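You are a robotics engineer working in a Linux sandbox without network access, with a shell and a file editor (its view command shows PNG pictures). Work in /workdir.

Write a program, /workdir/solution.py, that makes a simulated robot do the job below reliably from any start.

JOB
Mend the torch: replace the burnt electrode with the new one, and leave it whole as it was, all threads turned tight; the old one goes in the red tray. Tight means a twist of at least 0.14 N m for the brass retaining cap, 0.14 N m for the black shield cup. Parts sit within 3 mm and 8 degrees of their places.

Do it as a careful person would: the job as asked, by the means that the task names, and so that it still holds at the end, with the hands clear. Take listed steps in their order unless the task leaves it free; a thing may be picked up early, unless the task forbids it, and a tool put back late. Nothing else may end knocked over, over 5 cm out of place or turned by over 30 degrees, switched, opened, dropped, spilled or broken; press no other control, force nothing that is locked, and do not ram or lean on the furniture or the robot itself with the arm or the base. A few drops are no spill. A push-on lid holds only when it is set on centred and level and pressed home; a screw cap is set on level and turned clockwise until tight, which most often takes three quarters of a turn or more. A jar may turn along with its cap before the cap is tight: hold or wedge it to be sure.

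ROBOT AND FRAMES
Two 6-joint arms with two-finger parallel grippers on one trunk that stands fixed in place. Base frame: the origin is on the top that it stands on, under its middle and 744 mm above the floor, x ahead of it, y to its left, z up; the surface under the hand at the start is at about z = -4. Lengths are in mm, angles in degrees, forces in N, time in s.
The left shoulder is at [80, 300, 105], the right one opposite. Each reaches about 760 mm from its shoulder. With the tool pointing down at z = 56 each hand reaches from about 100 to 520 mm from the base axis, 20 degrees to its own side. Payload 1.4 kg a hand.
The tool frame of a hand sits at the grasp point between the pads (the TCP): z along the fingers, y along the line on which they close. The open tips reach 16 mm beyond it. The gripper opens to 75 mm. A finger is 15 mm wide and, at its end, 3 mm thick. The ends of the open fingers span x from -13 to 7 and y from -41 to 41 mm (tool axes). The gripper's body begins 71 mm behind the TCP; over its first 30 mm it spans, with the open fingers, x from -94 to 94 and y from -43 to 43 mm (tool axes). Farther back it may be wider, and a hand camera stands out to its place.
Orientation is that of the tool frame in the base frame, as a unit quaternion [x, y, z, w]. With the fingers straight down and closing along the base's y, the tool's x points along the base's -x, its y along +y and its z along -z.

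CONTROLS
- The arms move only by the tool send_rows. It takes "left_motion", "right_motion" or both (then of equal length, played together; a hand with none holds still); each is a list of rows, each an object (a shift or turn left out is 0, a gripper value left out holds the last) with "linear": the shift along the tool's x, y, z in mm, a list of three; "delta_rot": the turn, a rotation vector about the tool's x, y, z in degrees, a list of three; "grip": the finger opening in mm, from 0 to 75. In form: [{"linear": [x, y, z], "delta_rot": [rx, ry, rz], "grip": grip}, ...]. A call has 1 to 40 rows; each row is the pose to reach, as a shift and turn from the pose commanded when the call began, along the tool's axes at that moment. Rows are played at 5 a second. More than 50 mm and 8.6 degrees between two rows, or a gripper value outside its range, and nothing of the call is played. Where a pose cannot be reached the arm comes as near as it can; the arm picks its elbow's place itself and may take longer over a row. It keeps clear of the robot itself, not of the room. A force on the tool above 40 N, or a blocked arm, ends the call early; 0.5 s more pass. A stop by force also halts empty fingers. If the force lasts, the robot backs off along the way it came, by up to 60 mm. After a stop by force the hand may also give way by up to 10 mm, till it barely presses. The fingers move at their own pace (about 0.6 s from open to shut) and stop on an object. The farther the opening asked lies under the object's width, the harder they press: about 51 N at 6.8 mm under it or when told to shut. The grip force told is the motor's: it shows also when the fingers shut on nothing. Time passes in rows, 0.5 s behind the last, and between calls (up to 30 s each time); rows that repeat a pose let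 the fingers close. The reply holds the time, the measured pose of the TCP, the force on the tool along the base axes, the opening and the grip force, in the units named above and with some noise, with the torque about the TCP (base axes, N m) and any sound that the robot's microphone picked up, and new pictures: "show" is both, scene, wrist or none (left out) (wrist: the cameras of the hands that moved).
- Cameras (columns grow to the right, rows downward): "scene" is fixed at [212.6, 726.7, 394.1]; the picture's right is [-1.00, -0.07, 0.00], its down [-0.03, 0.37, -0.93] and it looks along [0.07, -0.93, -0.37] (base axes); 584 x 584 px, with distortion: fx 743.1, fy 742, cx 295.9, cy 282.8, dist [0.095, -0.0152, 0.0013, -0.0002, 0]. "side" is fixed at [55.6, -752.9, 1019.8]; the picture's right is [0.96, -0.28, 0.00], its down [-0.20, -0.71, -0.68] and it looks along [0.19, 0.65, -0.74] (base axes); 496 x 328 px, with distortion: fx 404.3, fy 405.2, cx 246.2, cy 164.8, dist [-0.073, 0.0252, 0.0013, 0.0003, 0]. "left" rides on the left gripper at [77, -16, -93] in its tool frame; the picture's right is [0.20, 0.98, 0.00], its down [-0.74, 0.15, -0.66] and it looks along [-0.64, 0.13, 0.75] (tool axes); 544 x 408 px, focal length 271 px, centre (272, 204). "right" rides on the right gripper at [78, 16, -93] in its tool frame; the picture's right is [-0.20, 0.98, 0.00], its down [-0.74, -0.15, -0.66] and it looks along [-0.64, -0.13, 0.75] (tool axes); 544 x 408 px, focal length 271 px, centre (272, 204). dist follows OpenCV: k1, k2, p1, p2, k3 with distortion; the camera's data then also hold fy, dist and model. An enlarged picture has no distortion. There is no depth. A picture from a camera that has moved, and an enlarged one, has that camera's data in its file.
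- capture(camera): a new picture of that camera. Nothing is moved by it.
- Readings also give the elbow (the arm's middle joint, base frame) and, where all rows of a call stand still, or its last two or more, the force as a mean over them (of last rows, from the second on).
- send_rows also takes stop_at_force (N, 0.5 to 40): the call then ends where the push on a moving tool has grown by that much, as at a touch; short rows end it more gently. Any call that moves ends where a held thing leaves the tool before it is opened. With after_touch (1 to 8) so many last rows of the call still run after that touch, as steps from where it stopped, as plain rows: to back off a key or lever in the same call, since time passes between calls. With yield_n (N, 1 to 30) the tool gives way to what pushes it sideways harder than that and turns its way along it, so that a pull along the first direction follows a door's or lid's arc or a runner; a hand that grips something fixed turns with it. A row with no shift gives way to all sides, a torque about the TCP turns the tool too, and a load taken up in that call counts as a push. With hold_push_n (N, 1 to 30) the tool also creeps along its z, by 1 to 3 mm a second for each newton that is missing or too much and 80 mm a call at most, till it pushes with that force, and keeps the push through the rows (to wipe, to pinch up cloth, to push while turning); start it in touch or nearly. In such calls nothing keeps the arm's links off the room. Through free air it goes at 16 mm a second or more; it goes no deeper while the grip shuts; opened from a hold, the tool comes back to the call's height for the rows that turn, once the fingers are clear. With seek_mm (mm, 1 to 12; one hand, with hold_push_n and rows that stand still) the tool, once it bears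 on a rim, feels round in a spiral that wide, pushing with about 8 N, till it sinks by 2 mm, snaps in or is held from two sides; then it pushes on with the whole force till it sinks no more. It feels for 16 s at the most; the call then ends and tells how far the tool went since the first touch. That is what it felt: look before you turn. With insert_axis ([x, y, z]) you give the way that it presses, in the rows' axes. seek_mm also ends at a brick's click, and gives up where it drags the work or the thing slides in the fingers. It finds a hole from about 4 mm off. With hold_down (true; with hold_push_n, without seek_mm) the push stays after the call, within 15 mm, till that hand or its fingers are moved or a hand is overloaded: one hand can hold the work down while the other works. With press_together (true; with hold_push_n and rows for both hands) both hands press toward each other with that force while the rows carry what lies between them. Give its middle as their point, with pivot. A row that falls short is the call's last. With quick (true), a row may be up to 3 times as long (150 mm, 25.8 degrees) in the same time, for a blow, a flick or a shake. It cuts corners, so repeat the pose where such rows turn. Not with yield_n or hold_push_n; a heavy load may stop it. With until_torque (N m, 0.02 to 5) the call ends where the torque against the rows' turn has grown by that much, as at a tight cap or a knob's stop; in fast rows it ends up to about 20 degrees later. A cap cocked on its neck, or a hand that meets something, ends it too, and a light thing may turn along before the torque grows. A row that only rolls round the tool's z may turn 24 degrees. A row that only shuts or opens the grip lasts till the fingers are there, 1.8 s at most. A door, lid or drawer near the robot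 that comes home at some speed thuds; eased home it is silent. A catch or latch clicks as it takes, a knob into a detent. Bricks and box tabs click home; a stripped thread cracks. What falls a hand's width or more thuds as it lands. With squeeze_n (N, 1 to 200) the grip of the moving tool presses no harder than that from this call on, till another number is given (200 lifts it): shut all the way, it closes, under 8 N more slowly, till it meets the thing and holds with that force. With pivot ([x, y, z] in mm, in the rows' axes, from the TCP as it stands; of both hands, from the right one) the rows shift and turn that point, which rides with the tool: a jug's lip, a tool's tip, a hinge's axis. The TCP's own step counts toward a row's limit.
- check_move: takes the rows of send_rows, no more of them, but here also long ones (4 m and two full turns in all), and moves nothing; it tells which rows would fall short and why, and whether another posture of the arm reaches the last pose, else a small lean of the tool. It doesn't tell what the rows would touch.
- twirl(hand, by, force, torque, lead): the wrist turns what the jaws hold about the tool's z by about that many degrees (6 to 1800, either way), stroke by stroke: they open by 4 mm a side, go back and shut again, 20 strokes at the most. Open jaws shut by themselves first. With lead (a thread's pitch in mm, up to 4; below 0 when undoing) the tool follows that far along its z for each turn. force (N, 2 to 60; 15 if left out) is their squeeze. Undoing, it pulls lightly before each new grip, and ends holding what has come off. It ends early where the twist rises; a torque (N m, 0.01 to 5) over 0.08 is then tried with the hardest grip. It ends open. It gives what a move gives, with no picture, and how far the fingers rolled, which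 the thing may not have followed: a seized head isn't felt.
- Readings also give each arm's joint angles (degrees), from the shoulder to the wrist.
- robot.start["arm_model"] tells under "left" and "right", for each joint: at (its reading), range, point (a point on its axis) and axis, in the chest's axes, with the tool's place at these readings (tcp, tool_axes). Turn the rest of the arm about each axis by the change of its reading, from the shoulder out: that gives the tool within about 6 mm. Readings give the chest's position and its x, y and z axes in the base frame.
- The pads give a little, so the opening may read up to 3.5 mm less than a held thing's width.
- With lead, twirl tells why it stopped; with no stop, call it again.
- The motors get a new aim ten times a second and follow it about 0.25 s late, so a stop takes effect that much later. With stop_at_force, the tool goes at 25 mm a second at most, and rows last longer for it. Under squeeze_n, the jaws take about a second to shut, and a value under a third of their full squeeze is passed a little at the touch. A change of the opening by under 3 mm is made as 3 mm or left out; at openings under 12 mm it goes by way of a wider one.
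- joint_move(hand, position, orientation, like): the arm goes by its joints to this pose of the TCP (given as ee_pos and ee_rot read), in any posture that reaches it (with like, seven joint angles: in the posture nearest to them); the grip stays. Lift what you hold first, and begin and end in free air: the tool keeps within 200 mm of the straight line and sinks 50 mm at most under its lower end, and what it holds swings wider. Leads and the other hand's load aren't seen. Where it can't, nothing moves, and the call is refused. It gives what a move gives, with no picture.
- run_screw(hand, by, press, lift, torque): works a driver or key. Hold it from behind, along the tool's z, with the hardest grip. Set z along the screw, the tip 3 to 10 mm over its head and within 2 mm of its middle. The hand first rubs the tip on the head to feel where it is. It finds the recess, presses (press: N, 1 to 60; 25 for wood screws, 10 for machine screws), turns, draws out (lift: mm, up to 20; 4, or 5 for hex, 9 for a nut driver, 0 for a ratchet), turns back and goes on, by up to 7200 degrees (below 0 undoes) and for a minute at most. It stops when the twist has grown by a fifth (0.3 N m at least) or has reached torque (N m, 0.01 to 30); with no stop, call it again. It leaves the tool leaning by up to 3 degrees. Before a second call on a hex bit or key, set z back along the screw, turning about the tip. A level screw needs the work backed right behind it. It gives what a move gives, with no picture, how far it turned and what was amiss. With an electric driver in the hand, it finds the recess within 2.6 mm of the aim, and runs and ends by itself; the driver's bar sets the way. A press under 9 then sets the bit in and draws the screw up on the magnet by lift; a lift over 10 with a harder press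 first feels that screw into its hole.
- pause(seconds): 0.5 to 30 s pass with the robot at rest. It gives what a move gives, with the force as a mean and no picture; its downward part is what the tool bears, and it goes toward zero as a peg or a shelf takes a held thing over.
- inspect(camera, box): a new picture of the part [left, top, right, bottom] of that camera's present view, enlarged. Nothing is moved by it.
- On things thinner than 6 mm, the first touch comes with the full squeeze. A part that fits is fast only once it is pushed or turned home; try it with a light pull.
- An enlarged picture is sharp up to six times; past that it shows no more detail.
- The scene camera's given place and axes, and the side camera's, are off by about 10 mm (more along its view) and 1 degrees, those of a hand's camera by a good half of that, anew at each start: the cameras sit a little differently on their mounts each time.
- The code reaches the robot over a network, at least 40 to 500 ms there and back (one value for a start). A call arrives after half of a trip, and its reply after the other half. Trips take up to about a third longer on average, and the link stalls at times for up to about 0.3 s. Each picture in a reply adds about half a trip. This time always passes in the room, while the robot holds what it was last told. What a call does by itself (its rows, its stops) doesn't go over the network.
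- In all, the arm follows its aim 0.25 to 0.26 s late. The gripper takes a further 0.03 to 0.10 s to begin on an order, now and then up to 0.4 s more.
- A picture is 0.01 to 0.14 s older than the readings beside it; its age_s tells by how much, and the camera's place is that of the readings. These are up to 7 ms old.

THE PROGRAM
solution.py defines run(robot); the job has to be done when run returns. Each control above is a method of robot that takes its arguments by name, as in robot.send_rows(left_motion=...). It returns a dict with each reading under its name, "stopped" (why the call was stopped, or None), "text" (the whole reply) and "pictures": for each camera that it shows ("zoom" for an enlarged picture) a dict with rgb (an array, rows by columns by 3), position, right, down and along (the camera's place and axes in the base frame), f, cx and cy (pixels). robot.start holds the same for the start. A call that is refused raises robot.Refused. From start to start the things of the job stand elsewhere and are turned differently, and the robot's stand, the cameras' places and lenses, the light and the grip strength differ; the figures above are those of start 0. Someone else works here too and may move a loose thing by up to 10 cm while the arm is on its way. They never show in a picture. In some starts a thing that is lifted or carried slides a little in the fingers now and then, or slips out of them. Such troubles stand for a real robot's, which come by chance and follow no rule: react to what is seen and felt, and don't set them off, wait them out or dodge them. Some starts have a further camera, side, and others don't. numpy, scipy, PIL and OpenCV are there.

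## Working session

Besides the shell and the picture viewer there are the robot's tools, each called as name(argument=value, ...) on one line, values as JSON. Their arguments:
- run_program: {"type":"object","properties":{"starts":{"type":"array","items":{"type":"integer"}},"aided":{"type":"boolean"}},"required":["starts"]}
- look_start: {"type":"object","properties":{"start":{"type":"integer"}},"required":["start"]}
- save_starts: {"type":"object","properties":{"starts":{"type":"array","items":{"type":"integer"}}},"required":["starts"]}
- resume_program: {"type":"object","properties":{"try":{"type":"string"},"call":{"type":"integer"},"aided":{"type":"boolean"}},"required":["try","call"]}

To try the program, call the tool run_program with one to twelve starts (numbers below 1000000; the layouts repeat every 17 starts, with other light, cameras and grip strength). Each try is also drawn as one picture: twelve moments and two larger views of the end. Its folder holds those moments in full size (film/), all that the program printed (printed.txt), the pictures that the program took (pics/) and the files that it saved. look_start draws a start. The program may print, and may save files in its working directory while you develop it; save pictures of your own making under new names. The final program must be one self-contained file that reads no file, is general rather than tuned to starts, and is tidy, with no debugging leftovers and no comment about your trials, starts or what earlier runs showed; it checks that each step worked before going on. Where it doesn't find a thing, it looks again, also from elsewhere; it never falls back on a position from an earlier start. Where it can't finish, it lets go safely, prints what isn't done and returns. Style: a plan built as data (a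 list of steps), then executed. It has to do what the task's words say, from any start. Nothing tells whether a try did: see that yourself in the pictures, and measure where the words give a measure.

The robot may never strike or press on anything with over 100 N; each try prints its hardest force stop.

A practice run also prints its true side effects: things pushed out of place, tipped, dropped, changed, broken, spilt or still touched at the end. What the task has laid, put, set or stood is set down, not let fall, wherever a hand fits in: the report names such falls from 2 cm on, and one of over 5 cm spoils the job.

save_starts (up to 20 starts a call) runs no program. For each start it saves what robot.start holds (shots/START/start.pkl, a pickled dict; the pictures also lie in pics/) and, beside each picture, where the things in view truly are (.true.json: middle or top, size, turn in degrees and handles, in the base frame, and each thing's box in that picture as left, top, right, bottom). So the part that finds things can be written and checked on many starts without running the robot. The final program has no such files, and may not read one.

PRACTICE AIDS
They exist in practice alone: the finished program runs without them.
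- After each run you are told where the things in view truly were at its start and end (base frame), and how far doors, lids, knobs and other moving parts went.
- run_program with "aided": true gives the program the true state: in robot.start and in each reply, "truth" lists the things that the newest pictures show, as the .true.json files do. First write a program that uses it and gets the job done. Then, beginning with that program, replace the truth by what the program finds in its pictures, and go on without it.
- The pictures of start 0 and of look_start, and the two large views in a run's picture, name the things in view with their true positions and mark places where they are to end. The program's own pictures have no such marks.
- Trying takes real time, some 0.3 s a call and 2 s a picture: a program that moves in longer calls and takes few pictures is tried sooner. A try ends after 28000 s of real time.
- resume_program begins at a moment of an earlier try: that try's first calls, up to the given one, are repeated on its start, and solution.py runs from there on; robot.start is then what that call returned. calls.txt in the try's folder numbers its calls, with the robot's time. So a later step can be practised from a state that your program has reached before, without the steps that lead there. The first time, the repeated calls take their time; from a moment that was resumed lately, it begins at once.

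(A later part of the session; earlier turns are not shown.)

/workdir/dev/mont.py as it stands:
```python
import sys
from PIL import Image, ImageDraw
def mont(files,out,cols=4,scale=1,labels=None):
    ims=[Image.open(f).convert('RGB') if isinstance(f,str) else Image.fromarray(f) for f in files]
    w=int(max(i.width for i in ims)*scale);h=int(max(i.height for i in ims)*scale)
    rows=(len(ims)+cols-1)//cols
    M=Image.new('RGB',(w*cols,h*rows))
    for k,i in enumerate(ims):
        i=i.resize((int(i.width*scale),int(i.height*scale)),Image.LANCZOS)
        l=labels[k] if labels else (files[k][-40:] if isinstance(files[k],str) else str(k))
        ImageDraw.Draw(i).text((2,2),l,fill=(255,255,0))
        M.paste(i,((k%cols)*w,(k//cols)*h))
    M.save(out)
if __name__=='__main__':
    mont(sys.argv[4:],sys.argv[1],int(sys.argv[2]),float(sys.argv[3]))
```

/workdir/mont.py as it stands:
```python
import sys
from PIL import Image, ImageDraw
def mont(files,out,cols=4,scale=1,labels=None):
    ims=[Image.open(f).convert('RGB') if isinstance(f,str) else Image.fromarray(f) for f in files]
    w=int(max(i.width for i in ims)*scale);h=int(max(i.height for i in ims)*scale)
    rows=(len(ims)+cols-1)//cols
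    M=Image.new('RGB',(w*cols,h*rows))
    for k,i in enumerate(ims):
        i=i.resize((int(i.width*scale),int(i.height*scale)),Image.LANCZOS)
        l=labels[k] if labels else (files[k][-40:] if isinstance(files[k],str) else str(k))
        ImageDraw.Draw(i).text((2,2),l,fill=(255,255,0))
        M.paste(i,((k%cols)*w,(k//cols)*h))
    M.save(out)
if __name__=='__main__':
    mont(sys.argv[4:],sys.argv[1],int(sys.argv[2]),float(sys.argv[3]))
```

```bash
cd /workdir && cat src/4_bench.py
```

```text
# --------------------------------------------------------------------------------------- bench

CELL = 5.0
LEVELS = np.r_[0:48:8, 48:300:14]
# Ways to travel, the shortest first: least height, greatest distance from the shoulder.
ROUTES = ((0, 999), (110, 999), (145, 999), (185, 999), (185, 280), (185, 200))
# Survey poses of the left hand, mirrored for the right: place from the shoulder, heading.
SURVEY = [((190, -20), -15), ((190, -60), -65), ((180, -110), -115), ((170, -200), -40)]
# Views of the torch: heading from the arm's own, pitch, roll, distance from the torch, height.
CALIBRATION_VIEWS = [(0, 12, 0, 65, 180), (0, 15, 80, 55, 175), (-40, 22, 0, 80, 165), (-50, 0, 0, 45, 160),
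                     (0, 30, 0, 90, 160), (50, 0, 0, 45, 160), (40, 22, 0, 80, 165), (0, 15, -80, 55, 175),
                     (25, 15, 0, 110, 85), (-25, 22, 0, 110, 85)]
# Close views of a loose thing, the best first: heading from the arm's own, pitch, height.
CLOSE_VIEWS = [(-30, 10, 130), (30, 10, 130), (-30, 15, 170), (30, 15, 170), (0, 25, 170), (-70, 5, 160),
               (70, 5, 160), (0, 35, 130), (25, 35, 110), (-25, 35, 110), (0, 35, 70)]
# How far a guess may be off: turns about x, y, z and shifts along them.
UNKNOWN = (4, 4, 10, 30, 30, 30)
CALIBRATED = (0.2, 0.2, 0.2, 1, 1, 1)
STANDING = (0.5, 0.5, 6, 10, 10, 1.5)
FALLEN = (8, 8, 12, 10, 10, 4)
LOOSE = (4, 4, 4, 2.5, 2.5, 3)


class Bench:
    """What stands where, and how the arms look at it and move among it."""

    def __init__(self, robot):
        self.arms = [Arm(robot, 'left'), Arm(robot, 'right')]
        self.things = make_things()
        self.whole_torch, self.torch, self.tray = self.things.pop('whole torch'), self.things['torch'], self.things['tray']
        self.parts = [thing for thing in self.things.values() if isinstance(thing, Part)]
        self.album, self.mishaps = [], []
        self.clutter = np.zeros((0, 3))
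        self.table = self.axis = None

    # Moving.

    def partner(self, arm):
        return self.arms[arm is self.arms[0]]

    def by_distance(self, point):
        return sorted(self.arms, key=lambda arm: arm.distance(point))

    def known(self, *but):
        return [thing for thing in self.things.values() if thing.pose is not None and thing not in but]

    def obstacles(self, *but):
        clouds = [self.clutter]
        for thing in self.known(*but):
            hollow = (abs(thing.cloud[:, :2]) < (48, 33)).all(axis=1) & (thing is self.tray)
            clouds.append(to_world(thing.pose, thing.cloud[~hollow]))
        return cKDTree(np.vstack(clouds))

    def gaps(self, obstacles, tool, opening):
        """How far the hand is from the obstacles near it. Clutter is a guess and never counts as touched."""
        near = np.array(obstacles.query_ball_point(to_world(tool, (-20, 0, -110)), 185), int)
        gaps = hand_gaps(to_local(tool, obstacles.data[near]), opening)
        return np.r_[np.where(near < len(self.clutter), np.maximum(gaps, 0.1), gaps), 99]

    def raised(self, arm, tool, height, reach=999):
        """Joint angles that put the tool at least that high and within that reach, leaning it if they must."""
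        outward = toward(arm.heading(tool[:3, 3]))
        place = arm.shoulder + outward * min(arm.distance(tool[:3, 3]), reach) + UP * max(tool[2, 3], height)
        for tilt in range(0, 91, 6):
            joints, reached = arm.solve(pose(turn(np.cross(outward, UP) * tilt) @ tool[:3, :3], place))
            if reached:
                return joints
        raise Setback(f'a place is out of the {arm.hand} arm\'s reach')

    def travel(self, arm, tool, opening=None):
        """Takes the hand to that pose by the shortest way that is clear."""
        obstacles, opening = self.obstacles(arm.load), None if arm.load else opening

        def tightness(joints):
            frame = arm.model.tool(joints)
            carried = to_world(frame @ arm.grasp, arm.load.cloud) if arm.load else to_world(frame, [PAD])
            return 12 - min(12, self.gaps(obstacles, frame, opening or arm.opening).min(), lowest_point(frame, 75),
                            obstacles.query(carried, distance_upper_bound=20)[0].min(), carried[:, 2].min())

        options = []
        for height, reach in ROUTES:
            stops = [self.raised(arm, arm.tool, height), self.raised(arm, arm.tool, height, reach),
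                     self.raised(arm, tool, height, reach), self.raised(arm, tool, height)]
            options.append((sum(map(tightness, np.linspace(stops[1], stops[2], 25)[1:-1])), stops))
            if not options[-1][0]:
                break
        arm.sweep(min(options, key=first)[1] + [self.raised(arm, tool, 0)], opening)

    def rest(self, arm, work=None):
        """Parks the hand well beside the work, where its camera has the torch in view."""
        place = arm.shoulder + [165, 0, 225]
        for point, room in ((self.torch.centre, 310), (work, 270)):
            if point is not None:
                place[1] = arm.side * max(arm.side * place[1], arm.side * point[1] + room)
        to_torch = (self.torch.centre + 50 * UP - place) @ aim(arm.heading(place), 20)
        tool = pose(aim(arm.heading(place), 20, np.clip(bearing(-to_torch), -108, 108)), place)
        if abs(self.raised(arm, tool, 0) - arm.joints).max() > 4:
            self.travel(arm, tool, opening=75)

    def bring(self, arm, tool, opening=None):
        """Takes the hand to that pose while the other one keeps out of its way."""
        self.rest(self.partner(arm), min(tool[:3, 3], arm.tool[:3, 3], key=lambda point: arm.side * point[1]))
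        self.travel(arm, tool, opening)
        self.rest(self.partner(arm), tool[:3, 3])

    def face(self, arm, point, heading, pitch, roll, distance, height, unlike=()):
        """Brings the camera to a view of the point. False if there is no reach or room for it,
        or if it would show no more than the views that it is to be unlike."""
        rotation = aim(arm.heading(point) + heading, pitch, roll)
        tool = pose(rotation, np.r_[point[:2], height] - distance * toward(bearing(rotation @ [-1, 0, 1.2])))
        sight = unit(to_world(tool, arm.model.true_mount[:3, 3]) - point)
        if (any(sight @ unit(view.eye - point) > 0.92 for view in unlike) or not arm.solve(tool)[1]
                or not 125 < arm.distance(tool[:3, 3]) < 440 or self.gaps(self.obstacles(), tool, 75).min() < 8):
            return False
        self.bring(arm, tool, opening=75)
        return True

    # Looking.

    def look(self, arm, point=None, radius=None):
        return arm.view(arm.picture(point, radius), self.partner(arm))

    def measure(self, thing, views, guess, slack, search=8.0):
        """Fits the thing near the guess, after a coarse search up to that far from it."""
        others = self.known(thing, self.tray) if thing in self.things.values() else []
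        rows = [np.c_[np.diag(1 / np.array(slack[3:])), np.zeros(3)]]
        for view in views:
            pixel = max(view.depth(to_world(guess, thing.middle)), 30) / view.focal
            score, shift = match(view, thing, guess, shift_grid(search, search, max(1, search / 15)) / pixel, others)
            if score > 0.3:
                rows.append(np.c_[view.camera[:3, :2].T, shift * pixel])
        rows = np.vstack(rows)
        shift = np.linalg.lstsq(rows[:, :3], rows[:, 3], rcond=None)[0]
        near = Fit(thing, views, guess, slack, others, reach=3)
        far = Fit(thing, views, shifted(guess, shift), slack, others, reach=np.clip(thing.radius / 4, 4, 10))
        return far if far.quality > near.quality + 0.03 else near

    def measure_loose(self, part, views, guesses):
        """The first convincing fit from one of these guesses, or else the best."""
        fits = []
        for guess in guesses:
            fits.append(self.measure(part, views, guess, LOOSE))
            if fits[-1].quality > 0.85:
                break
        return max(fits, key=lambda fit: fit.quality + 0.08 * (fit is fits[0]))

    def measure_on_torch(self, part, *guesses):
        """Fits a part on or over the torch in both cameras, whose places the torch itself corrects."""
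        part.pose, top, views = guesses[0], max(guess[2, 3] for guess in guesses) + part.height, []
        for arm in self.arms:
            view = self.look(arm, to_world(self.torch.pose, UP * (top + 20) / 2), (top - 20) / 2 + 12)
            fit = self.measure(self.torch, [view], self.torch.pose, CALIBRATED)
            if fit.quality > 0.6:
                view.camera = self.torch.pose @ inv(fit.pose) @ view.camera
                views.append(view)
        return self.measure_loose(part, views, guesses)

    def seat(self, part, screwed=False):
        return pose(LEVEL, np.r_[self.axis, part.seat + part.thread * (not screwed)])

    def on_torch(self, frame):
        return bool(frame is not None and frame[2, 3] > 50 and norm(frame[:2, 3] - self.torch.pose[:2, 3]) < 20)

    def stack_top(self, but):
        return max([self.torch.height] + [part.pose[2, 3] + part.height for part in self.parts
                                          if part is not but and self.on_torch(part.pose)])

    def survey(self):
        """Looks over the table with both hands, learns the fingertips' places and finds the torch."""
        def visit(arm, place, heading):
            place = arm.shoulder + [place[0], place[1] * arm.side, 190]
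            roll = arm.heading(place) - heading * arm.side
            arm.sweep([self.raised(arm, pose(aim(arm.heading(place), 10, roll), place), 0)], opening=75)

        self.album = []
        for arm in self.arms:
            visit(arm, *SURVEY[0])
        for arm in self.arms:
            overviews, close_ups = [], []
            for stop in SURVEY:
                visit(arm, *stop)
                overviews.append(arm.picture())
                close_ups.append(arm.picture(to_world(arm.tool, fingertips(0)[0]), 46))
                arm.release(30)
                close_ups.append(arm.picture(to_world(arm.tool, fingertips(0)[0]), 30))
            visit(arm, *SURVEY[0])
            arm.gains = white_balance(overviews)
            for picture in close_ups:
                tool = arm.model.tool(picture['joints'])
                arm.model.tips += find_fingertips(arm.view(picture), tool, picture['opening'])
            if len(arm.model.tips) < 4:
                raise Setback(f'the {arm.hand} camera does not see its fingertips')
            arm.model.update(self.whole_torch)
            self.album += [(arm, picture) for picture in overviews]
        views = [arm.view(picture) for arm, picture in self.album]
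        fits = [Fit(self.whole_torch, [view], options[0][1], UNKNOWN, reach=10)
                for view in views for options in candidates(view, self.whole_torch)[:2] if options[0][0] > 0.3]
        fits = [fit for fit in fits if fit.quality > 0.7]
        if not fits:
            raise Setback('the torch is not to be seen')
        best = min(fits, key=lambda fit: np.trace(fit.spread) / fit.quality ** 4).pose
        self.torch.pose = self.whole_torch.pose = pose(turn(UP * bearing(best[:3, 0])), best[:3, 3] * [1, 1, 0])
        self.axis = best[:2, 3]
        for part in self.parts:
            part.pose = None if part is self.things['new'] else self.seat(part, screwed=True)

    def sight_torch(self, arm):
        torch, doubt = self.whole_torch, 12 if arm.model.sightings else 50
        picture = arm.picture(torch.centre - 12 * UP, 62 + doubt)
        view = arm.view(picture)
        fit = self.measure(torch, [view], torch.pose, UNKNOWN, search=doubt)
        fit = Fit(torch, [view], fit.pose, UNKNOWN, reach=4)
        if fit.quality > 0.7:
            arm.model.add_sighting(picture['joints'], fit)
            arm.model.update(torch)
            self.album.append((arm, picture))

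    def calibrate(self, arm):
        """Learns the arm's errors from views of the torch from many sides."""
        for viewpoint in CALIBRATION_VIEWS:
            high_enough = len(arm.model.sightings) >= 3 or viewpoint[-1] >= 160
            if high_enough and self.face(arm, self.whole_torch.centre, *viewpoint):
                self.sight_torch(arm)
        self.rest(arm)
        self.sight_torch(arm)
        if len(arm.model.sightings) < 6:
            raise Setback(f'the {arm.hand} camera has too few good views of the torch')

    def map_table(self):
        """Takes all space as cluttered through which no camera has seen the green table top.

        From its edge that faces the torch, a thing is taken to rise no steeper than a leaning board.
        """
        mast = np.mean([arm.shoulder for arm in self.arms], axis=0) - self.arms[0].chain.points[0] * [1, 0, 0]
        grid = mast + np.stack(np.meshgrid(np.arange(-40, 640, CELL), np.arange(-560, 560, CELL), LEVELS,
                                           indexing='ij'), axis=-1)
        empty = np.zeros(grid.shape[:3], bool)
        for arm, picture in self.album:
            view = arm.view(picture)
            green = cv2.erode(cv2.medianBlur(view.shade('green'), 3) * view.clear, np.ones((3, 3)),
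                              iterations=int(view.focal / 150))
            empty |= sample(green, view.project(grid.reshape(len(grid), -1, 3))).reshape(empty.shape) > 0.5
        empty = np.logical_or.accumulate(empty, axis=2)
        cells = grid[:, :, 0, :2]
        from_mast = norm(cells - mast[:2], axis=2)[..., None]
        known = cKDTree(np.vstack([to_world(thing.pose, thing.cloud)[:, :2] for thing in self.known()]))
        empty |= (from_mast < 85) | (known.query(cells, distance_upper_bound=20)[0] < 12)[..., None]
        ways = (cells - cells[0, 0]) / CELL + unit(self.torch.centre[:2] - cells) * np.arange(30)[:, None, None, None]
        covered = ndimage.map_coordinates(~empty[..., 0], np.moveaxis(ways, -1, 0), order=0)
        full = ~empty & (LEVELS < 20 + 2 * CELL * np.cumprod(covered, axis=0).sum(axis=0)[..., None])
        full |= from_mast < np.interp(LEVELS, *MAST_FOOT)
        self.clutter = grid[full & ~ndimage.binary_erosion(full, border_value=1)] + 4 * UP
        self.table = cKDTree(grid[..., 0, :][~full[..., 0]])

    def near_table(self, thing, frame):
        return self.table.query(to_world(frame, thing.middle) * [1, 1, 0])[0] < 55

    def still_bare(self, arm, place, radius):
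        """Looks whether the table is still bare round the place, and notes what is not."""
        view = self.look(arm, place, radius + 15)
        cells = self.table.data[self.table.query_ball_point(place, radius)]
        sight = cells[:, None] + unit(view.eye - cells)[:, None] * np.arange(0, 200, 5)[:, None]
        cells = cells[self.obstacles().query(sight, distance_upper_bound=20)[0].min(axis=1) > 10]
        strange = cv2.medianBlur(1 - view.shade('green'), 5) * cv2.erode(view.clear, np.ones((15, 15)))
        cells = cells[sample(strange, view.project(cells[None]))[0] > 0.8]
        if len(cells) >= 6:
            self.clutter = np.vstack([self.clutter] + [cells + UP * level for level in range(4, 50, 8)])
        return len(cells) < 6

    def examine(self, thing, point):
        """Looks closely from two sides for the thing near the point and notes its pose if it is there."""
        views = []
        for arm, (heading, pitch, height) in itertools.product(self.by_distance(point), CLOSE_VIEWS):
            if len(views) < 2 and self.face(arm, point, heading, pitch, 0, pitch * height / 50, height, views):
                views.append(self.look(arm, point, max(thing.radius, thing.height / 2) + 25))
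        others = self.known(thing, self.tray)
        guesses = [guess for view in views for options in candidates(view, thing, others)[:2]
                   for rank, (score, guess) in enumerate(options)
                   if score > 0.3 and (rank < 3 or np.allclose(guess[:3, :3], LEVEL))]
        fits = [Fit(thing, views, guess, FALLEN, others) for guess in guesses]
        for fit in fits:
            fit.quality = np.mean([Fit(thing, [view], fit.pose, CALIBRATED, others, reach=2).quality for view in views])
        fits = [fit for fit in fits if fit.quality > 0.7 and -5 < to_world(fit.pose, thing.cloud)[:, 2].min() < 20]
        if fits:
            thing.pose = max(fits, key=lambda fit: fit.quality + 0.05 * (lean(fit.pose) < 10)).pose
            outline = cKDTree(to_world(thing.pose, thing.cloud)[:, :2])
            self.clutter = self.clutter[outline.query(self.clutter[:, :2], distance_upper_bound=20)[0] > 12]
        return bool(fits)

    def overviews(self, point):
        """Views in which to look for a thing: earlier ones, then new ones round the point and the torch."""
        if point is None:
            yield [arm.view(picture) for arm, picture in self.album if picture['f'] == arm.lens['f']]
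            point = self.torch.centre
        places = [point] + [point + 110 * toward(heading) for heading in (180, -90, 90, 0)]
        places += [self.torch.centre + 220 * toward(heading) for heading in (-130, -90, -45, 45, 90, 130)]
        for place in places:
            for arm in self.by_distance(place):
                if arm.distance(place) < 480 and (self.face(arm, place, 0, 10, 0, 50, 190)
                                                  or self.face(arm, place, 0, 20, 0, 100, 190)):
                    yield [self.look(arm)]

    def search(self, thing):
        """Finds a thing that stands or lies somewhere on the table."""
        last = None if thing.pose is None else thing.centre
        hub = self.torch.centre if last is None else last
        thing.pose, tried = None, []
        for views in self.overviews(last):
            others = self.known(thing, self.tray)
            leads = [options[0] for view in views for options in candidates(view, thing, others)]
            for score, guess in sorted(leads, key=lambda lead: norm(lead[1][:3, 3] - hub) / 700 - lead[0])[:3]:
                point = to_world(guess, thing.middle)
                if score > 0.35 and self.near_table(thing, guess) and sum(norm(point - old) < 15 for old in tried) < 2:
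                    tried.append(point)
                    if self.examine(thing, point):
                        thing.astray = False
                        return
        raise Setback(f'the {thing.name} is not to be found')
```

```bash
cd /workdir && cat src/5_job.py
```

```text
# ----------------------------------------------------------------------------------------- job

CARRY_SQUEEZE = 25
CLEARANCE = 20
OVER_LOOSE_THINGS = 75
STROKE = 100
LEAD = 1.4
TIGHT = 0.35
AWKWARD = 15
TRIES = 6


def stretch(arm, frame):
    """A cost for working far from the middle of the arm's reach."""
    return ((arm.distance(frame[:3, 3]) - 280) / 120) ** 2


class Job(Bench):
    """The steps of the work."""

    # Choosing grasps and places.

    def rise(self, part, frame):
        """How far a part must go up from that pose to be free to travel."""
        return self.stack_top(part) + CLEARANCE - frame[2, 3] if self.on_torch(frame) else OVER_LOOSE_THINGS

    def hover(self, part, frame, tool):
        """The pose over a grasp at which the fingers, and the part if they hold it, are free to travel."""
        top = to_world(frame, part.cloud)[:, 2].max()
        return shifted(tool, UP * max(self.rise(part, frame), top + CLEARANCE - lowest_point(tool, part.opening)))

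    def cost(self, arm, part, frame, tool, obstacles):
        """How awkward it is to hold the part in that pose with the tool in that one; inf if impossible."""
        if lowest_point(tool, part.opening) < 0:
            return np.inf
        joints, reached = arm.solve(tool)
        hover = self.hover(part, frame, tool)
        gaps = np.r_[self.gaps(obstacles, tool, part.opening), self.gaps(obstacles, hover, part.opening)]
        if not reached or np.sum(gaps <= 0) > 10 or not arm.solve(hover, joints)[1]:
            return np.inf
        sight = np.linspace(to_world(tool, arm.model.true_mount[:3, 3]), to_world(frame, part.middle), 10)[1:7]
        crowding = max(0, 18 - gaps.min()) / 3 + 5 * np.log1p(np.sum(gaps < 0.5))
        hiding = max(0, 12 - obstacles.query(sight)[0].min()) / 3
        room = np.minimum(joints - arm.chain.low, arm.chain.high - joints).min()
        contortion = max(0, 10 - room) / 2 + abs(joints[5]) / 60 + max(0, 140 - lean(tool)) / 8
        mishaps = sum(norm(difference(tool, old)[:5] / [12, 12, 12, 25, 25]) < 1 for old in self.mishaps)
        return crowding + hiding + contortion + stretch(arm, frame) + 2 * mishaps

    def grasps(self, arm, part, frame):
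        """Poses of the tool that grip the part across its axis, each with a cost for its slant."""
        point = to_world(frame, UP * part.hold)
        if abs(frame[2, 2]) > 0.95:
            slants = [(arm.heading(point) + heading, pitch, abs(pitch - 20) / 10)
                      for heading in range(-105, 106, 15) for pitch in (10, 20, 30, 40)]
        else:
            slants = [(bearing(frame[:3, 2] * side), pitch, abs(pitch) / 40)
                      for side in (1, -1) for pitch in range(-40, 41, 10)]
        for heading, pitch, cost in slants:
            rotation = aim(heading, pitch)
            tool = pose(rotation, point - rotation @ PAD)
            yield shifted(tool, UP * np.clip(1.2 - lowest_point(tool, part.opening), 0, 4)), cost

    @staticmethod
    def spins(arm, grasp, frame):
        """That pose of a part, spun about its axis in the ways that might suit the grasp."""
        if abs(frame[2, 2]) > 0.95:
            headings = arm.heading(frame[:3, 3]) + np.array(sorted(range(-120, 121, 20), key=abs))
            pairs = [(toward(heading + 90), grasp[1]) for heading in headings]
        else:
            pairs = [(-UP, grasp[2])]
        return [frame @ pose(turn(UP * (bearing(wanted @ frame[:3, :3]) - bearing(held))), 0) for wanted, held in pairs]

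    def placing(self, arm, part, grasp, targets, obstacles):
        """Of the targets (cost, pose) the best for a part in that grasp, with the cost of holding it there."""
        best = np.inf, None
        for cost, frame in sorted(targets, key=first):
            if cost + stretch(arm, frame) < best[0]:
                for rank, spun in enumerate(self.spins(arm, grasp, frame)):
                    if cost + stretch(arm, frame) + rank / 8 < best[0]:
                        best = min(best, (cost + self.cost(arm, part, spun, spun @ inv(grasp), obstacles), spun), key=first)
        return best

    def free_places(self, part, count=40):
        """Targets on the table with room for the part, cheaper near the torch and away from other things."""
        places = self.table.data[::3]
        room = cKDTree(self.obstacles(part).data[:, :2]).query(places[:, :2])[0] - part.radius
        costs = np.maximum(45 - room, 0) / 5 + norm((places - self.torch.centre)[:, :2], axis=1) / 70
        for other in self.parts:
            if other is not part and other.pose is not None and not self.on_torch(other.pose):
                costs += np.maximum(65 + part.height / 2 - norm((places - other.centre)[:, :2], axis=1), 0) / 20
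        costs[(room < 15) | (places[:, 0] < places[0, 0] + 60)] = np.inf
        targets = []
        for _ in range(count):
            place = places[np.argmin(costs)]
            targets += part.ways_to_rest(place, costs.min())
            costs[norm(places - place, axis=1) < 190 / count ** 0.5] = np.inf
        return targets

    def choose_grasp(self, part, frame, targets, obstacles, onward):
        """The least cost, the arm and the tool's pose to take the part from that pose to one of the targets.

        onward keeps what it costs to reach these targets, by arm and by the part's angle in the hand.
        """
        best = np.inf, None, None
        for arm in self.by_distance(frame[:3, 3]):
            for tool, slant in self.grasps(arm, part, frame):
                grasp = inv(tool) @ frame
                key = arm, round(bearing(grasp[[2, 0], 2]) / 5)
                if key not in onward:
                    onward[key] = self.placing(arm, part, grasp, targets, obstacles)[0]
                cost = slant + onward[key]
                if cost + stretch(arm, frame) < best[0]:
                    best = min(best, (cost + self.cost(arm, part, frame, tool, obstacles), arm, tool), key=first)
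        return best

    def stopovers(self, part, targets):
        """Where to lay a part so that it can be taken to a target with ease; empty if it need not be."""
        obstacles, onward = self.obstacles(part), {}
        direct = self.choose_grasp(part, part.pose, targets, obstacles, onward)[0]
        if direct < AWKWARD:
            return []
        options = [(cost / 3 + self.choose_grasp(part, frame, targets, obstacles, onward)[0], frame)
                   for cost, frame in self.free_places(part, 8)]
        return options if self.choose_grasp(part, part.pose, options, obstacles, {})[0] < direct else []

    # Handling.

    def track(self, arm, part, views):
        """Measures a part again as the hand closes in on it."""
        if self.on_torch(part.pose):
            fit = self.measure_on_torch(part, part.pose)
        else:
            views.append(self.look(arm, part.centre, max(part.radius, part.height / 2) + 18))
            slack = STANDING if lean(part.pose) < 8 else FALLEN
            fit = self.measure(part, views[-1:], part.pose, slack)
            if len(views) > 1 and fit.quality > 0.55:
                both = self.measure(part, views, fit.pose, slack, search=1)
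                fit = both if both.quality > 0.7 else fit
        if fit.quality < 0.55:
            part.astray = True
            raise Setback(f'the {part.name} is not where it was')
        part.pose = fit.pose

    def holder(self, part):
        return next((arm for arm in self.arms if arm.load is part), None)

    def pick(self, part, targets):
        """Takes the part up and returns the arm that holds it."""
        if self.holder(part):
            return self.holder(part)
        cost, arm, tool = self.choose_grasp(part, part.pose, targets, self.obstacles(part), {})
        if cost == np.inf:
            raise Setback(f'the {part.name} cannot be gripped where it is')
        offset, views = tool[:3, 3] - to_world(part.pose, UP * part.hold), []
        self.bring(arm, self.hover(part, part.pose, tool), part.opening)
        for within in (3.0, 0.7)[self.on_torch(part.pose):]:
            self.track(arm, part, views)
            tool = pose(tool[:3, :3], to_world(part.pose, UP * part.hold) + offset)
            arm.move(shifted(tool, UP * 6 * (within > 1)), within, pace=12 if cost < AWKWARD else 4)
        arm.shut(part, CARRY_SQUEEZE)
        grasp = inv(arm.tool) @ part.pose
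        grasp = displaced(grasp, np.r_[turn_vector(swing(grasp[:3, 2], unit(grasp[:3, 2] * [1, 0, 1]))),
                                       0, -to_world(grasp, UP * part.hold)[1], 0], UP * part.hold)
        arm.load, arm.grasp = part, grasp
        lift = self.hover(part, part.pose, tool)[2, 3] - tool[2, 3]
        if not arm.push(shifted(arm.model.tool(arm.goal), UP * lift), pace=6):
            arm.release(part.opening)
            raise Setback(f'the {part.name} does not come up')
        return arm

    def fetch(self, part, targets):
        """Takes the part up for one of the targets, first turning it on the table if it lies badly."""
        stopovers = [] if self.holder(part) else self.stopovers(part, targets)
        if stopovers:
            arm = self.pick(part, stopovers)
            self.set_down(arm, self.carry(arm, stopovers))
        return self.pick(part, targets)

    def check_grasp(self, arm):
        """Measures how the load lies in the fingers, over the torch."""
        fit = self.measure_on_torch(arm.load, *arm.load.slides())
        if fit.quality > 0.55:
            arm.load.pose, arm.grasp = fit.pose, inv(arm.tool) @ fit.pose

    def carry(self, arm, targets):
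        """Brings the load over the best target; returns that in the heading which suits the arm."""
        part = arm.load
        cost, target = self.placing(arm, part, arm.grasp, targets, self.obstacles(part))
        if cost == np.inf:
            raise Setback(f'the {part.name} cannot be brought to its place')
        self.bring(arm, self.hover(part, target, target @ inv(arm.grasp)))
        return target

    def let_go(self, arm):
        part = arm.load
        arm.release(part.opening)
        arm.move(self.hover(part, part.pose, arm.tool))

    def set_down(self, arm, target):
        """Sets the load down on the table or in the tray and sees that it stays there."""
        part = arm.load
        fit = self.measure_loose(part, [self.look(arm, part.centre, part.height / 2 + 22)], part.slides())
        if fit.quality > 0.65 and norm(difference(fit.pose, part.pose, part.middle)[3:]) > 3:
            arm.grasp = inv(arm.tool) @ fit.pose
        tool = target @ inv(arm.grasp)
        arm.move(shifted(tool, UP * (9 if fit.quality > 0.8 else 20)))
        arm.lower(tool)
        self.let_go(arm)
        self.track(arm, part, [])

    def locate(self, part):
        """Makes sure that the part's pose is known, looking on the torch first if it went astray."""
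        if not part.astray and part.pose is not None:
            return
        last, arm = part.pose, self.by_distance(self.torch.centre)[0]
        if last is not None and last[2, 3] > 50 and self.face(arm, self.torch.centre, 0, 20, 0, 40, 160):
            tilts = [0 * UP] + [15 * toward(heading) for heading in range(0, 360, 72)]
            perches = [displaced(self.seat(part), np.r_[tilt, UP * height], part.middle)
                       for tilt in tilts for height in np.arange(0, self.stack_top(part) - part.seat, 10)]
            fit = self.measure_on_torch(part, *perches)
            part.pose = fit.pose if fit.quality > 0.75 else last
            part.astray = fit.quality <= 0.75
        if part.astray or part.pose is None:
            self.search(part)

    # Threads.

    def thread_tool(self, arm, part, roll, rise=0.0):
        place = self.seat(part, screwed=True)[:3, 3] + UP * (part.hold + PAD[2] + rise)
        return pose(aim(arm.heading(place), 0, roll), place)

    def straddle(self, part):
        """Brings the open fingers of the better placed arm straight down round a threaded part."""
        arm = min(self.arms, key=lambda arm: (not arm.solve(self.thread_tool(arm, part, 0, 3))[1],
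                                              arm.distance(self.torch.centre)))
        tool = self.thread_tool(arm, part, 0)
        self.bring(arm, shifted(tool, UP * (self.stack_top(None) + CLEARANCE + 16 - tool[2, 3])), part.opening)
        arm.move(arm.model.tool(arm.solve(tool)[0]))
        return arm

    def roll(self, arm, part, start, end, rise=(0, 0), **options):
        count = int(abs(end - start) / 7.5) + 2
        return arm.follow([self.thread_tool(arm, part, *step)
                           for step in np.linspace((start, rise[0]), (end, rise[1]), count)], **options)

    def present_roll(self, arm):
        return bearing(aim(arm.heading(self.torch.centre), 0).T @ arm.model.tool(arm.goal)[:3, 0])

    def regrip(self, arm, part, roll, squeeze):
        arm.release(part.opening)
        arm.goal = arm.joints
        if not self.roll(arm, part, self.present_roll(arm), roll):
            raise Setback(f'the open fingers met something round the {part.name}')
        arm.move(self.thread_tool(arm, part, roll), within=1.0)
        arm.shut(part, squeeze)

    def leave_thread(self, arm, part):
        """Lets go, draws back and returns how far over its screwed-down place the part is."""
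        arm.release(part.opening)
        self.roll(arm, part, self.present_roll(arm), 0)
        place = to_world(self.torch.pose, UP * (self.stack_top(None) + CLEARANCE + 16))
        arm.move(pose(aim(arm.heading(place), 20), place))
        self.track(arm, part, [])
        return part.pose[2, 3] - part.seat

    def unscrew(self, part):
        if self.holder(part) or not self.on_torch(part.pose):
            return
        arm = self.straddle(part)
        lead, free = LEAD * 2 * STROKE / 360, False
        for _ in range(10):
            self.regrip(arm, part, STROKE, 35)
            self.roll(arm, part, STROKE, -STROKE, (0, lead))
            held, height = arm.model.tool(arm.goal), arm.tool[2, 3]
            arm.push(shifted(held, 6 * UP), pace=3)
            free = arm.tool[2, 3] - height > 4
            arm.push(held, pace=3)
            if free:
                break
        part.pose = self.seat(part)
        if self.leave_thread(arm, part) < part.thread - 1.5 or not free:
            raise Setback(f'the {part.name} is still on its thread')
        self.axis = part.centre[:2]

    def wrench(self, arm, part, friction):
        """Turns on degree by degree with a firm grip; tells whether the twist reached the aim."""
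        self.regrip(arm, part, -60, 45)
        twists = [0]
        for roll in range(-59, -10):
            arm.push(self.thread_tool(arm, part, roll))
            twists.append(arm.twist - friction)
            if twists[-1] > TIGHT + 0.1 or np.mean(twists[-2:]) > TIGHT:
                return True
            if len(twists) > 12 and max(twists) < 0.12:
                return False
        return np.median(twists[-20:]) > 0.6 * TIGHT

    def tighten(self, part):
        arm = self.straddle(part)
        lead, tight, idling = LEAD * 2 * STROKE / 360, False, [0]
        for stroke in range(10):
            self.regrip(arm, part, -STROKE, 18)
            ran = self.roll(arm, part, -STROKE, STROKE, (-1.2, -1.2 - lead), until_torque=0.15)
            if ran and stroke < 5:
                idling.append(max(arm.twist, 0))
            elif self.wrench(arm, part, np.median(idling)):
                tight = True
                break
        part.pose = self.seat(part, screwed=True)
        if self.leave_thread(arm, part) > 1.5 or not tight:
            raise Setback(f'the {part.name} is not screwed down tight')

    # Moving parts.

    def set_aside(self, part):
        if self.on_torch(part.pose) or self.holder(part):
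            arm = self.pick(part, self.free_places(part))
            for _ in range(4):
                target = self.carry(arm, self.free_places(part))
                if self.still_bare(arm, target[:3, 3], part.radius + 30):
                    break
            self.set_down(arm, target)

    def in_tray(self, part):
        return not self.holder(part) and (abs(to_local(self.tray.pose, part.centre)) < (48, 33, 30)).all()

    def discard(self, part):
        self.locate(self.tray)
        if not self.in_tray(part):
            floor = part.ways_to_rest(np.r_[self.tray.centre[:2], 4])
            arm = self.fetch(part, floor)
            target = self.carry(arm, floor)
            self.track(arm, self.tray, [])
            self.set_down(arm, target)

    def revisit_tray(self, part):
        self.search(self.tray)
        self.search(part)

    def seated(self, part, frame):
        miss = frame[:3, 3] - self.seat(part)[:3, 3]
        return norm(miss[:2]) < 2.5 and -part.thread - 1.8 < miss[2] < 1.8 and lean(frame) < 7

    def mount(self, part):
        if not self.holder(part) and self.seated(part, part.pose):
            return
        arm = self.fetch(part, [(0, self.seat(part))])
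        seat = self.carry(arm, [(0, self.seat(part))])
        mouth = self.stack_top(part) - seat[2, 3]
        self.check_grasp(arm)
        arm.move(shifted(seat @ inv(arm.grasp), UP * (mouth + 9)))
        for miss in [0 * UP] * 3 + [toward(heading) for heading in (0, 180, 90, 270, 45, 225)]:
            self.check_grasp(arm)
            if self.seated(part, part.pose):
                break
            tool, height = shifted(seat @ inv(arm.grasp), miss), min(part.pose[2, 3] - seat[2, 3], mouth)
            for gap in (5, 2.5):
                arm.move(shifted(tool, UP * (height + gap)), within=0.7)
            arm.lower(tool)
        else:
            raise Setback(f'the {part.name} does not go onto its seat')
        self.let_go(arm)
        self.track(arm, part, [])
        if not self.seated(part, part.pose):
            raise Setback(f'the {part.name} did not stay on its seat')

    def finish(self):
        if self.torch.pose is not None:
            for arm in sorted(self.arms, key=lambda arm: arm.side * (arm.tool[1, 3] - self.torch.centre[1])):
                self.rest(arm)

    def recover(self):
        """Draws the hands straight up from whatever they were doing."""
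        for arm in self.arms:
            if arm.tool[2, 3] < 160:
                if not arm.load:
                    arm.release(min(75, arm.opening + 12))
                arm.goal = arm.joints
                arm.sweep([self.raised(arm, arm.tool, height) for height in np.linspace(arm.tool[2, 3], 175, 5)[1:]])

    def put_down(self):
        for arm in self.arms:
            if arm.load:
                self.set_aside(arm.load)

    def attempt(self, text, subject, actions):
        """Carries out a step of the plan, beginning it again after a setback; tells whether it worked."""
        subjects = {**self.things, **{arm.hand: arm for arm in self.arms}}
        self.mishaps = []
        for attempt in range(TRIES):
            try:
                if attempt:
                    self.recover()
                if attempt > 1:
                    self.put_down()
                for action in actions:
                    action(self, *([subjects[subject]] if subject else []))
                return True
            except (Setback, self.arms[0].robot.Refused) as trouble:
                print(f'While trying to {text}: {trouble}')
                self.mishaps += [arm.tool for arm in self.arms]
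        return False


PLAN = [
    ('look over the table', None, [Job.survey]),
    ('calibrate the left arm', 'left', [Job.calibrate]),
    ('calibrate the right arm', 'right', [Job.calibrate]),
    ('map the table', None, [Job.map_table]),
    ('find the tray', 'tray', [Job.locate]),
    ('find the new electrode', 'new', [Job.locate]),
    ('map the table round them', None, [Job.map_table]),
    ('take the shield cup off', 'cup', [Job.locate, Job.unscrew, Job.set_aside]),
    ('take the retaining cap off', 'cap', [Job.locate, Job.unscrew, Job.set_aside]),
    ('take the nozzle off', 'nozzle', [Job.locate, Job.set_aside]),
    ('take the swirl ring off', 'ring', [Job.locate, Job.set_aside]),
    ('put the burnt electrode in the tray', 'burnt', [Job.locate, Job.discard]),
    ('put the new electrode in', 'new', [Job.locate, Job.mount]),
    ('put the swirl ring on', 'ring', [Job.locate, Job.mount]),
    ('put the nozzle on', 'nozzle', [Job.locate, Job.mount]),
    ('screw the retaining cap on', 'cap', [Job.locate, Job.mount, Job.tighten]),
    ('screw the shield cup on', 'cup', [Job.locate, Job.mount, Job.tighten]),
    ('see that the burnt electrode is in the tray', 'burnt', [Job.revisit_tray, Job.discard]),
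]
CLOSING = [
    ('put down what the hands hold', None, [Job.recover, Job.put_down]),
    ('take the hands clear', None, [Job.finish]),
]


def run(robot):
    job = Job(robot)
    undone = list(itertools.dropwhile(lambda step: job.attempt(*step), PLAN))
    undone += [step for step in CLOSING if not job.attempt(*step)]
    print('Not done: ' + '; '.join(step[0] for step in undone) if undone else 'The torch is mended.')
```

```bash
cd /workdir && cat dev/hook.py && cat dev/ed.py && cat dev/lib.py && cat dev/lg.sh && ls runs 2>/dev/null | tail -5; ls
```

```text
# ======================= development hook (not part of the final program)
import pickle as _pk, time as _time, traceback as _tb, builtins as _bi
np.set_printoptions(precision=1, suppress=True, linewidth=220)
_S = dict(log=[], rec=[], truth={}, n=0, fits=0, job=None, clock=0, depth=0, t0=None, img={})
def _L(*a):
    _S['log'].append('[%d %.0fs] ' % (_S['n'], _S['clock']) + ' ' * _S['depth'] + ' '.join(('%.2f' % x if isinstance(x, (float, np.floating)) else str(x)) for x in a))
def print(*a): _L('!!', *a); _S.setdefault('out', []).append('[%d] ' % _S['n'] + ' '.join(map(str, a))[:110])
class _Rob:
    def __init__(s, r): s.r = r; s.start = r.start; s.Refused = r.Refused; s.note(r.start)
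    def note(s, rep):
        for t in rep.get('truth') or []:
            if 'centre' not in t: continue
            _S['truth'][t['name']] = (t, _S['n'])
            if t['name'] == 'black shield cup' and _S['t0'] is None: _S['t0'] = t
    def __getattr__(s, name):
        def call(**kw):
            _S['n'] += 1
            rep = getattr(s.r, name)(**kw); s.note(rep); _S['clock'] = rep.get('clock', _S['clock'])
            keep = dict(rep); keep['pictures'] = {k: {**p, 'rgb': None} for k, p in (rep.get('pictures') or {}).items()}
            for p in (rep.get('pictures') or {}).values(): p['n'] = _S['n']
            _S['rec'].append((name, {k: (v if 'motion' not in k else len(v)) for k, v in kw.items()}, keep))
            extra = [l for l in rep.get('text', '').split('\n') if l and not l.startswith(('left', 'right', 'chest', 'clock'))]
            if name == 'send_rows' and (rep['stopped'] or extra): _L('   ROBOT', rep['stopped'], str(extra)[:200])
            return rep
        return call
_NAMES = {'burnt electrode': 'burnt electrode', 'new electrode': 'new electrode', 'swirl ring': 'cream swirl ring', 'nozzle': 'copper torch nozzle', 'retaining cap': 'brass retaining cap', 'shield cup': 'black shield cup', 'red tray': 'red tray'}
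def _rel(p): return np.array(p) - _S['job'].torch.pose[:3, 3]
def _true(thing):
    t, n = _S['truth'].get(_NAMES.get(thing.name), (None, 0)); t0 = _S['t0']
    if t is None or t0 is None: return ''
    d = (bearing(_S['job'].torch.pose[:3, 0]) - t0['yaw'] + 90) % 180 - 90
    return 'TRUE@%d %s tilt %s' % (n, turn(UP * d) @ (np.array(t['centre']) - t0['centre']) + [0, 0, 96], t['tilt'])
def _draw(v, th, T, others):
    im = np.clip(v.rgb, 0, 255).astype(np.uint8)
    for c, P, N, _ in v.outlines(th, T, others):
        for u, x in zip(v.project(P), v.edge_offsets(c, P, N, 1.3)): cv2.circle(im, tuple(int(round(a)) for a in u), 1, (0, 255, 255) if abs(x) < .6 else (255, 0, 255), -1)
    return im[::-1, ::-1]
def _wrap(cls, name, after=None, before=None):
    f = getattr(cls, name)
    def g(*a, **k):
        if before: before(*a, **k)
        r = f(*a, **k)
        if after: after(r, *a, **k)
        return r
    setattr(cls, name, g)
_wrap(View, '__init__', lambda r, s, p, g, c, h, *a: s.__dict__.update(n=p.get('n'), args=({**p, 'rgb': None}, g, c, h)))
def _save(s, th, views, T, **kw):
    others = s.known(th, s.tray) if th in s.things.values() else []
    _S.setdefault('meas', []).append(dict(thing=[k for k, t in {**s.things, 'whole torch': s.whole_torch}.items() if t is th][0], views=[(v.args, v.camera) for v in views], T=T, n=_S['n'],
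        others={k: t.pose for k, t in s.things.items() if t in others}, **kw))
def _m(f, s, th, views, guess, slack, **k):
    if th is s.torch and f.quality > .7 and norm(difference(f.pose, guess, th.middle)[3:]) < 2.5: return
    _L('measure', th.name, [v.n for v in views], 'q', f.quality, 'at', _rel(to_world(f.pose, th.middle)), 'lean', lean(f.pose), 'd', difference(f.pose, guess, th.middle), _true(th))
    _save(s, th, views, f.pose, guess=guess, slack=slack, q=f.quality)
_wrap(Bench, 'measure', _m)
_wrap(Bench, 'look', lambda v, s, *a, **k: _S.__setitem__('views', _S.get('views', [])[-1:] + [v]))
def _e(r, s, th, p):
    _L('examine', th.name, _rel(p), r, *([_rel(th.centre), 'lean', lean(th.pose)] if r else []), _true(th))
    _save(s, th, _S.get('views', []), th.pose if r else pose(LEVEL, p - th.middle), guess=None, slack=None, q=float(r))
_wrap(Bench, 'examine', _e)
def _lo(r, a, tool): _L('lower ->', r, 'F', a.force, 'side', difference(a.tool, tool)[3:5])
_wrap(Arm, 'lower', _lo)
_wrap(Arm, 'shut', lambda r, a, p, q: _L('shut', a.hand, p.name, a.opening, 'F', a.force) if q == CARRY_SQUEEZE else None)
def _mv(r, a, tool, within=3.0, **k):
    if within < 1: _L('move', _S['n'] - _S['n0'], 'calls, miss', difference(a.tool, tool))
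_wrap(Arm, 'move', _mv, lambda *a, **k: _S.__setitem__('n0', _S['n']))
_wrap(Job, 'choose_grasp', lambda r, s, p, f, *a: _L('grasp', p.name, 'cost', r[0], *([r[1].hand, 'q', r[1].solve(r[2])[0], 'pitch', 180 - lean(r[2])] if r[1] else [])) if f is p.pose else None)
_wrap(Job, 'carry', lambda r, s, a, t: _L('carried to', _rel(r[:3, 3]), 'q', a.joints))
_wrap(Job, 'wrench', lambda r, s, a, p, f: _L('wrench', r, f, [x[2][a.hand + '_wrist_torque'][2] for x in _S['rec'][_S['w0'] + 2:]]), lambda *a: _S.__setitem__('w0', len(_S['rec'])))
_wrap(Job, 'roll', lambda r, s, a, p, x, y, *z, **k: _L('stroke', r, 'roll', s.present_roll(a), 'z', a.tool[2, 3], 'F', a.force, 'M', a.twist, 'w', a.opening) if z else None)
_wrap(Bench, 'still_bare', lambda r, s, a, p, q: _L('bare', r, _rel(p)))
_FAULT = ''
def _inject(arm, s, part, targets):
    rng = _S.setdefault('rng', np.random.default_rng(int(abs(s.torch.pose[0, 3]) * 100)))
    over = norm(part.centre[:2] - s.axis) < 20
    key = (part.name, over); done = _S.setdefault('dropped', set())
    if key in done or ('T' if over else 'L') not in _FAULT or lean(part.pose) > 20: return
    done.add(key); R = arm.tool[:3, :3]
    if over: rot, sh = rng.normal(0, 3, 3), np.r_[rng.normal(0, 2, 2), -rng.uniform(5, 15)]
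    else: rot, sh = R @ (toward(rng.uniform(0, 360)) * 25), -UP * 35
    rows = [{'linear': (R.T @ sh * k).tolist(), 'delta_rot': (R.T @ rot * k).tolist()} for k in (.25, .5, .75, 1, 1)]
    h = arm.hand + '_motion'; _L('INJECT drop', part.name, 'over torch' if over else 'over table')
    arm.robot.send_rows(**{h: rows + [{**rows[-1], 'grip': float(part.opening)}] * 4 + rows[::-1] + [{'linear': [0, 0, 0]}] * 2})
    arm.play([arm.goal], opening=0)
_wrap(Job, 'pick', _inject)
_run = run
def run(robot):
    _wrap(Job, '__init__', lambda r, s, *a: _S.__setitem__('job', s))
    def logged(text, f):
        def g(job, *a):
            _S['depth'] = 0; _L('STEP', text, '/', f.__name__, 'cpu %.0f' % _time.process_time()); _S['depth'] = 2
            r = f(job, *a)
            if a and isinstance(a[0], Arm):
                m = a[0].model; th = job.whole_torch
                res = np.array([difference(m.camera(q) @ S, th.pose, th.middle) for q, S, _ in m.sightings])
                _L('cal', len(res), 'rms*10', res.std(0) * 10, 'err', m.errors, 'tips', np.array([norm(to_local(m.true_mount, t)[:2] - u * to_local(m.true_mount, t)[2]) for t, u in m.tips]))
            return r
        return g
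    PLAN[:] = [(t, s, [logged(t, f) for f in fs]) for t, s, fs in PLAN][:_UPTO]
    try: _run(_Rob(robot))
    except Exception: _L(_tb.format_exc()); _S.setdefault('out', []).append(_tb.format_exc()[-400:])
    finally:
        j = _S['job']
        open('log.txt', 'w').write('\n'.join(_S['log']) + '\n')
        _pk.dump(dict(rec=_S['rec'], meas=_S.get('meas'), start={**robot.start, 'pictures': None}, clutter=j.clutter.astype(np.float32), table=None if j.table is None else j.table.data, poses={k: t.pose for k, t in j.things.items()}, cal=[(a.model.mount, a.model.errors, a.gains) for a in j.arms]), open('log.pkl', 'wb'))
        _bi.print('\n'.join(_S.get('out', [])[-8:]))
def sub(f,a,b):
    f={'g':'src/1_geometry.py','v':'src/2_vision.py','a':'src/3_arm.py','b':'src/4_bench.py','j':'src/5_job.py','h':'dev/hook.py'}.get(f,f)
    s=open('/workdir/'+f).read();assert s.count(a)==1,(f,a,s.count(a));open('/workdir/'+f,'w').write(s.replace(a,b))
import sys,pickle,glob,time,os;sys.path.insert(0,'/workdir/dev')
from PIL import Image
for f in sorted(glob.glob('/workdir/src/[1-9]_*.py')): exec(compile(open(f).read(),f,'exec'))
from mont import mont
np.set_printoptions(precision=2,suppress=True,linewidth=200)
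class Run:
    def __init__(s,name):
        a,_,b=name.partition('_');s.dir=f'/workdir/runs/{int(a):03d}_start{b}' if not name.startswith(('/','runs')) else name
        s.D=pickle.load(open(s.dir+'/log.pkl','rb'));s.meas=s.D['meas'] or [];s.rec=s.D['rec']
        fs=sorted([f for f in glob.glob(s.dir+'/pics/*.png') if '/000_' not in f],key=lambda f:int(os.path.basename(f).split('_')[0]))
        ns=[i+1 for i,r in enumerate(s.rec) if r[0] in('inspect','capture')];s.files=dict(zip(ns,fs[len(fs)-len(ns):]))
    def rgb(s,n): return np.array(Image.open(s.files[n]).convert('RGB'))
    def views(s,m):
        out=[]
        for (p,g,c,h),cam in m['views']:
            v=View({**p,'rgb':s.rgb(p['n'])},g,c,h);v.camera=cam;v.n=p['n'];out.append(v)
        return out
    def others(s,m,TH):
        for k,T in m['others'].items(): TH[k].pose=T
        return [TH[k] for k in m['others']]
def draw(v,th,T,others=(),crop=False):
    im=np.clip(v.rgb,0,255).astype(np.uint8);k=1;o0=np.zeros(2)
    if crop:
        c=to_world(T,th.middle);r=(max(th.radius,th.height/2)*1.25+6)*v.focal/v.depth(c);k=150/r;o0=v.project(c)-r
        im=cv2.warpAffine(im,np.array([[k,0,-k*o0[0]],[0,k,-k*o0[1]]]),(300,300))
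    for c,P,N,_ in v.outlines(th,T,others):
        o=v.edge_offsets(c,P,N,1.3)
        for u,x in zip((v.project(P)-o0)*k,o): cv2.circle(im,tuple(int(round(a)) for a in u),1,(0,255,255) if abs(x)<.5 else (255,0,255),-1)
    return im[::-1,::-1]
# lg.sh RUN_START from to
r=$(printf "%03d_start%s" ${1%_*} ${1#*_})
awk -v a=$2 -v b=$3 '{n=substr($1,2)+0; if(n>=a&&n<=b) print}' /workdir/runs/$r/log.txt | sed -E 's/ +/ /g; s/\[ /[/g; s/ d \[[^]]*\]//; s/ [0-9]+s\]/]/' | cut -c1-${4:-170}
017_start32
018_start17
018_start18
018_start19
018_start22
dev
mk.sh
mont.py
pics
runs
shots
solution.py
src
start0
v
```

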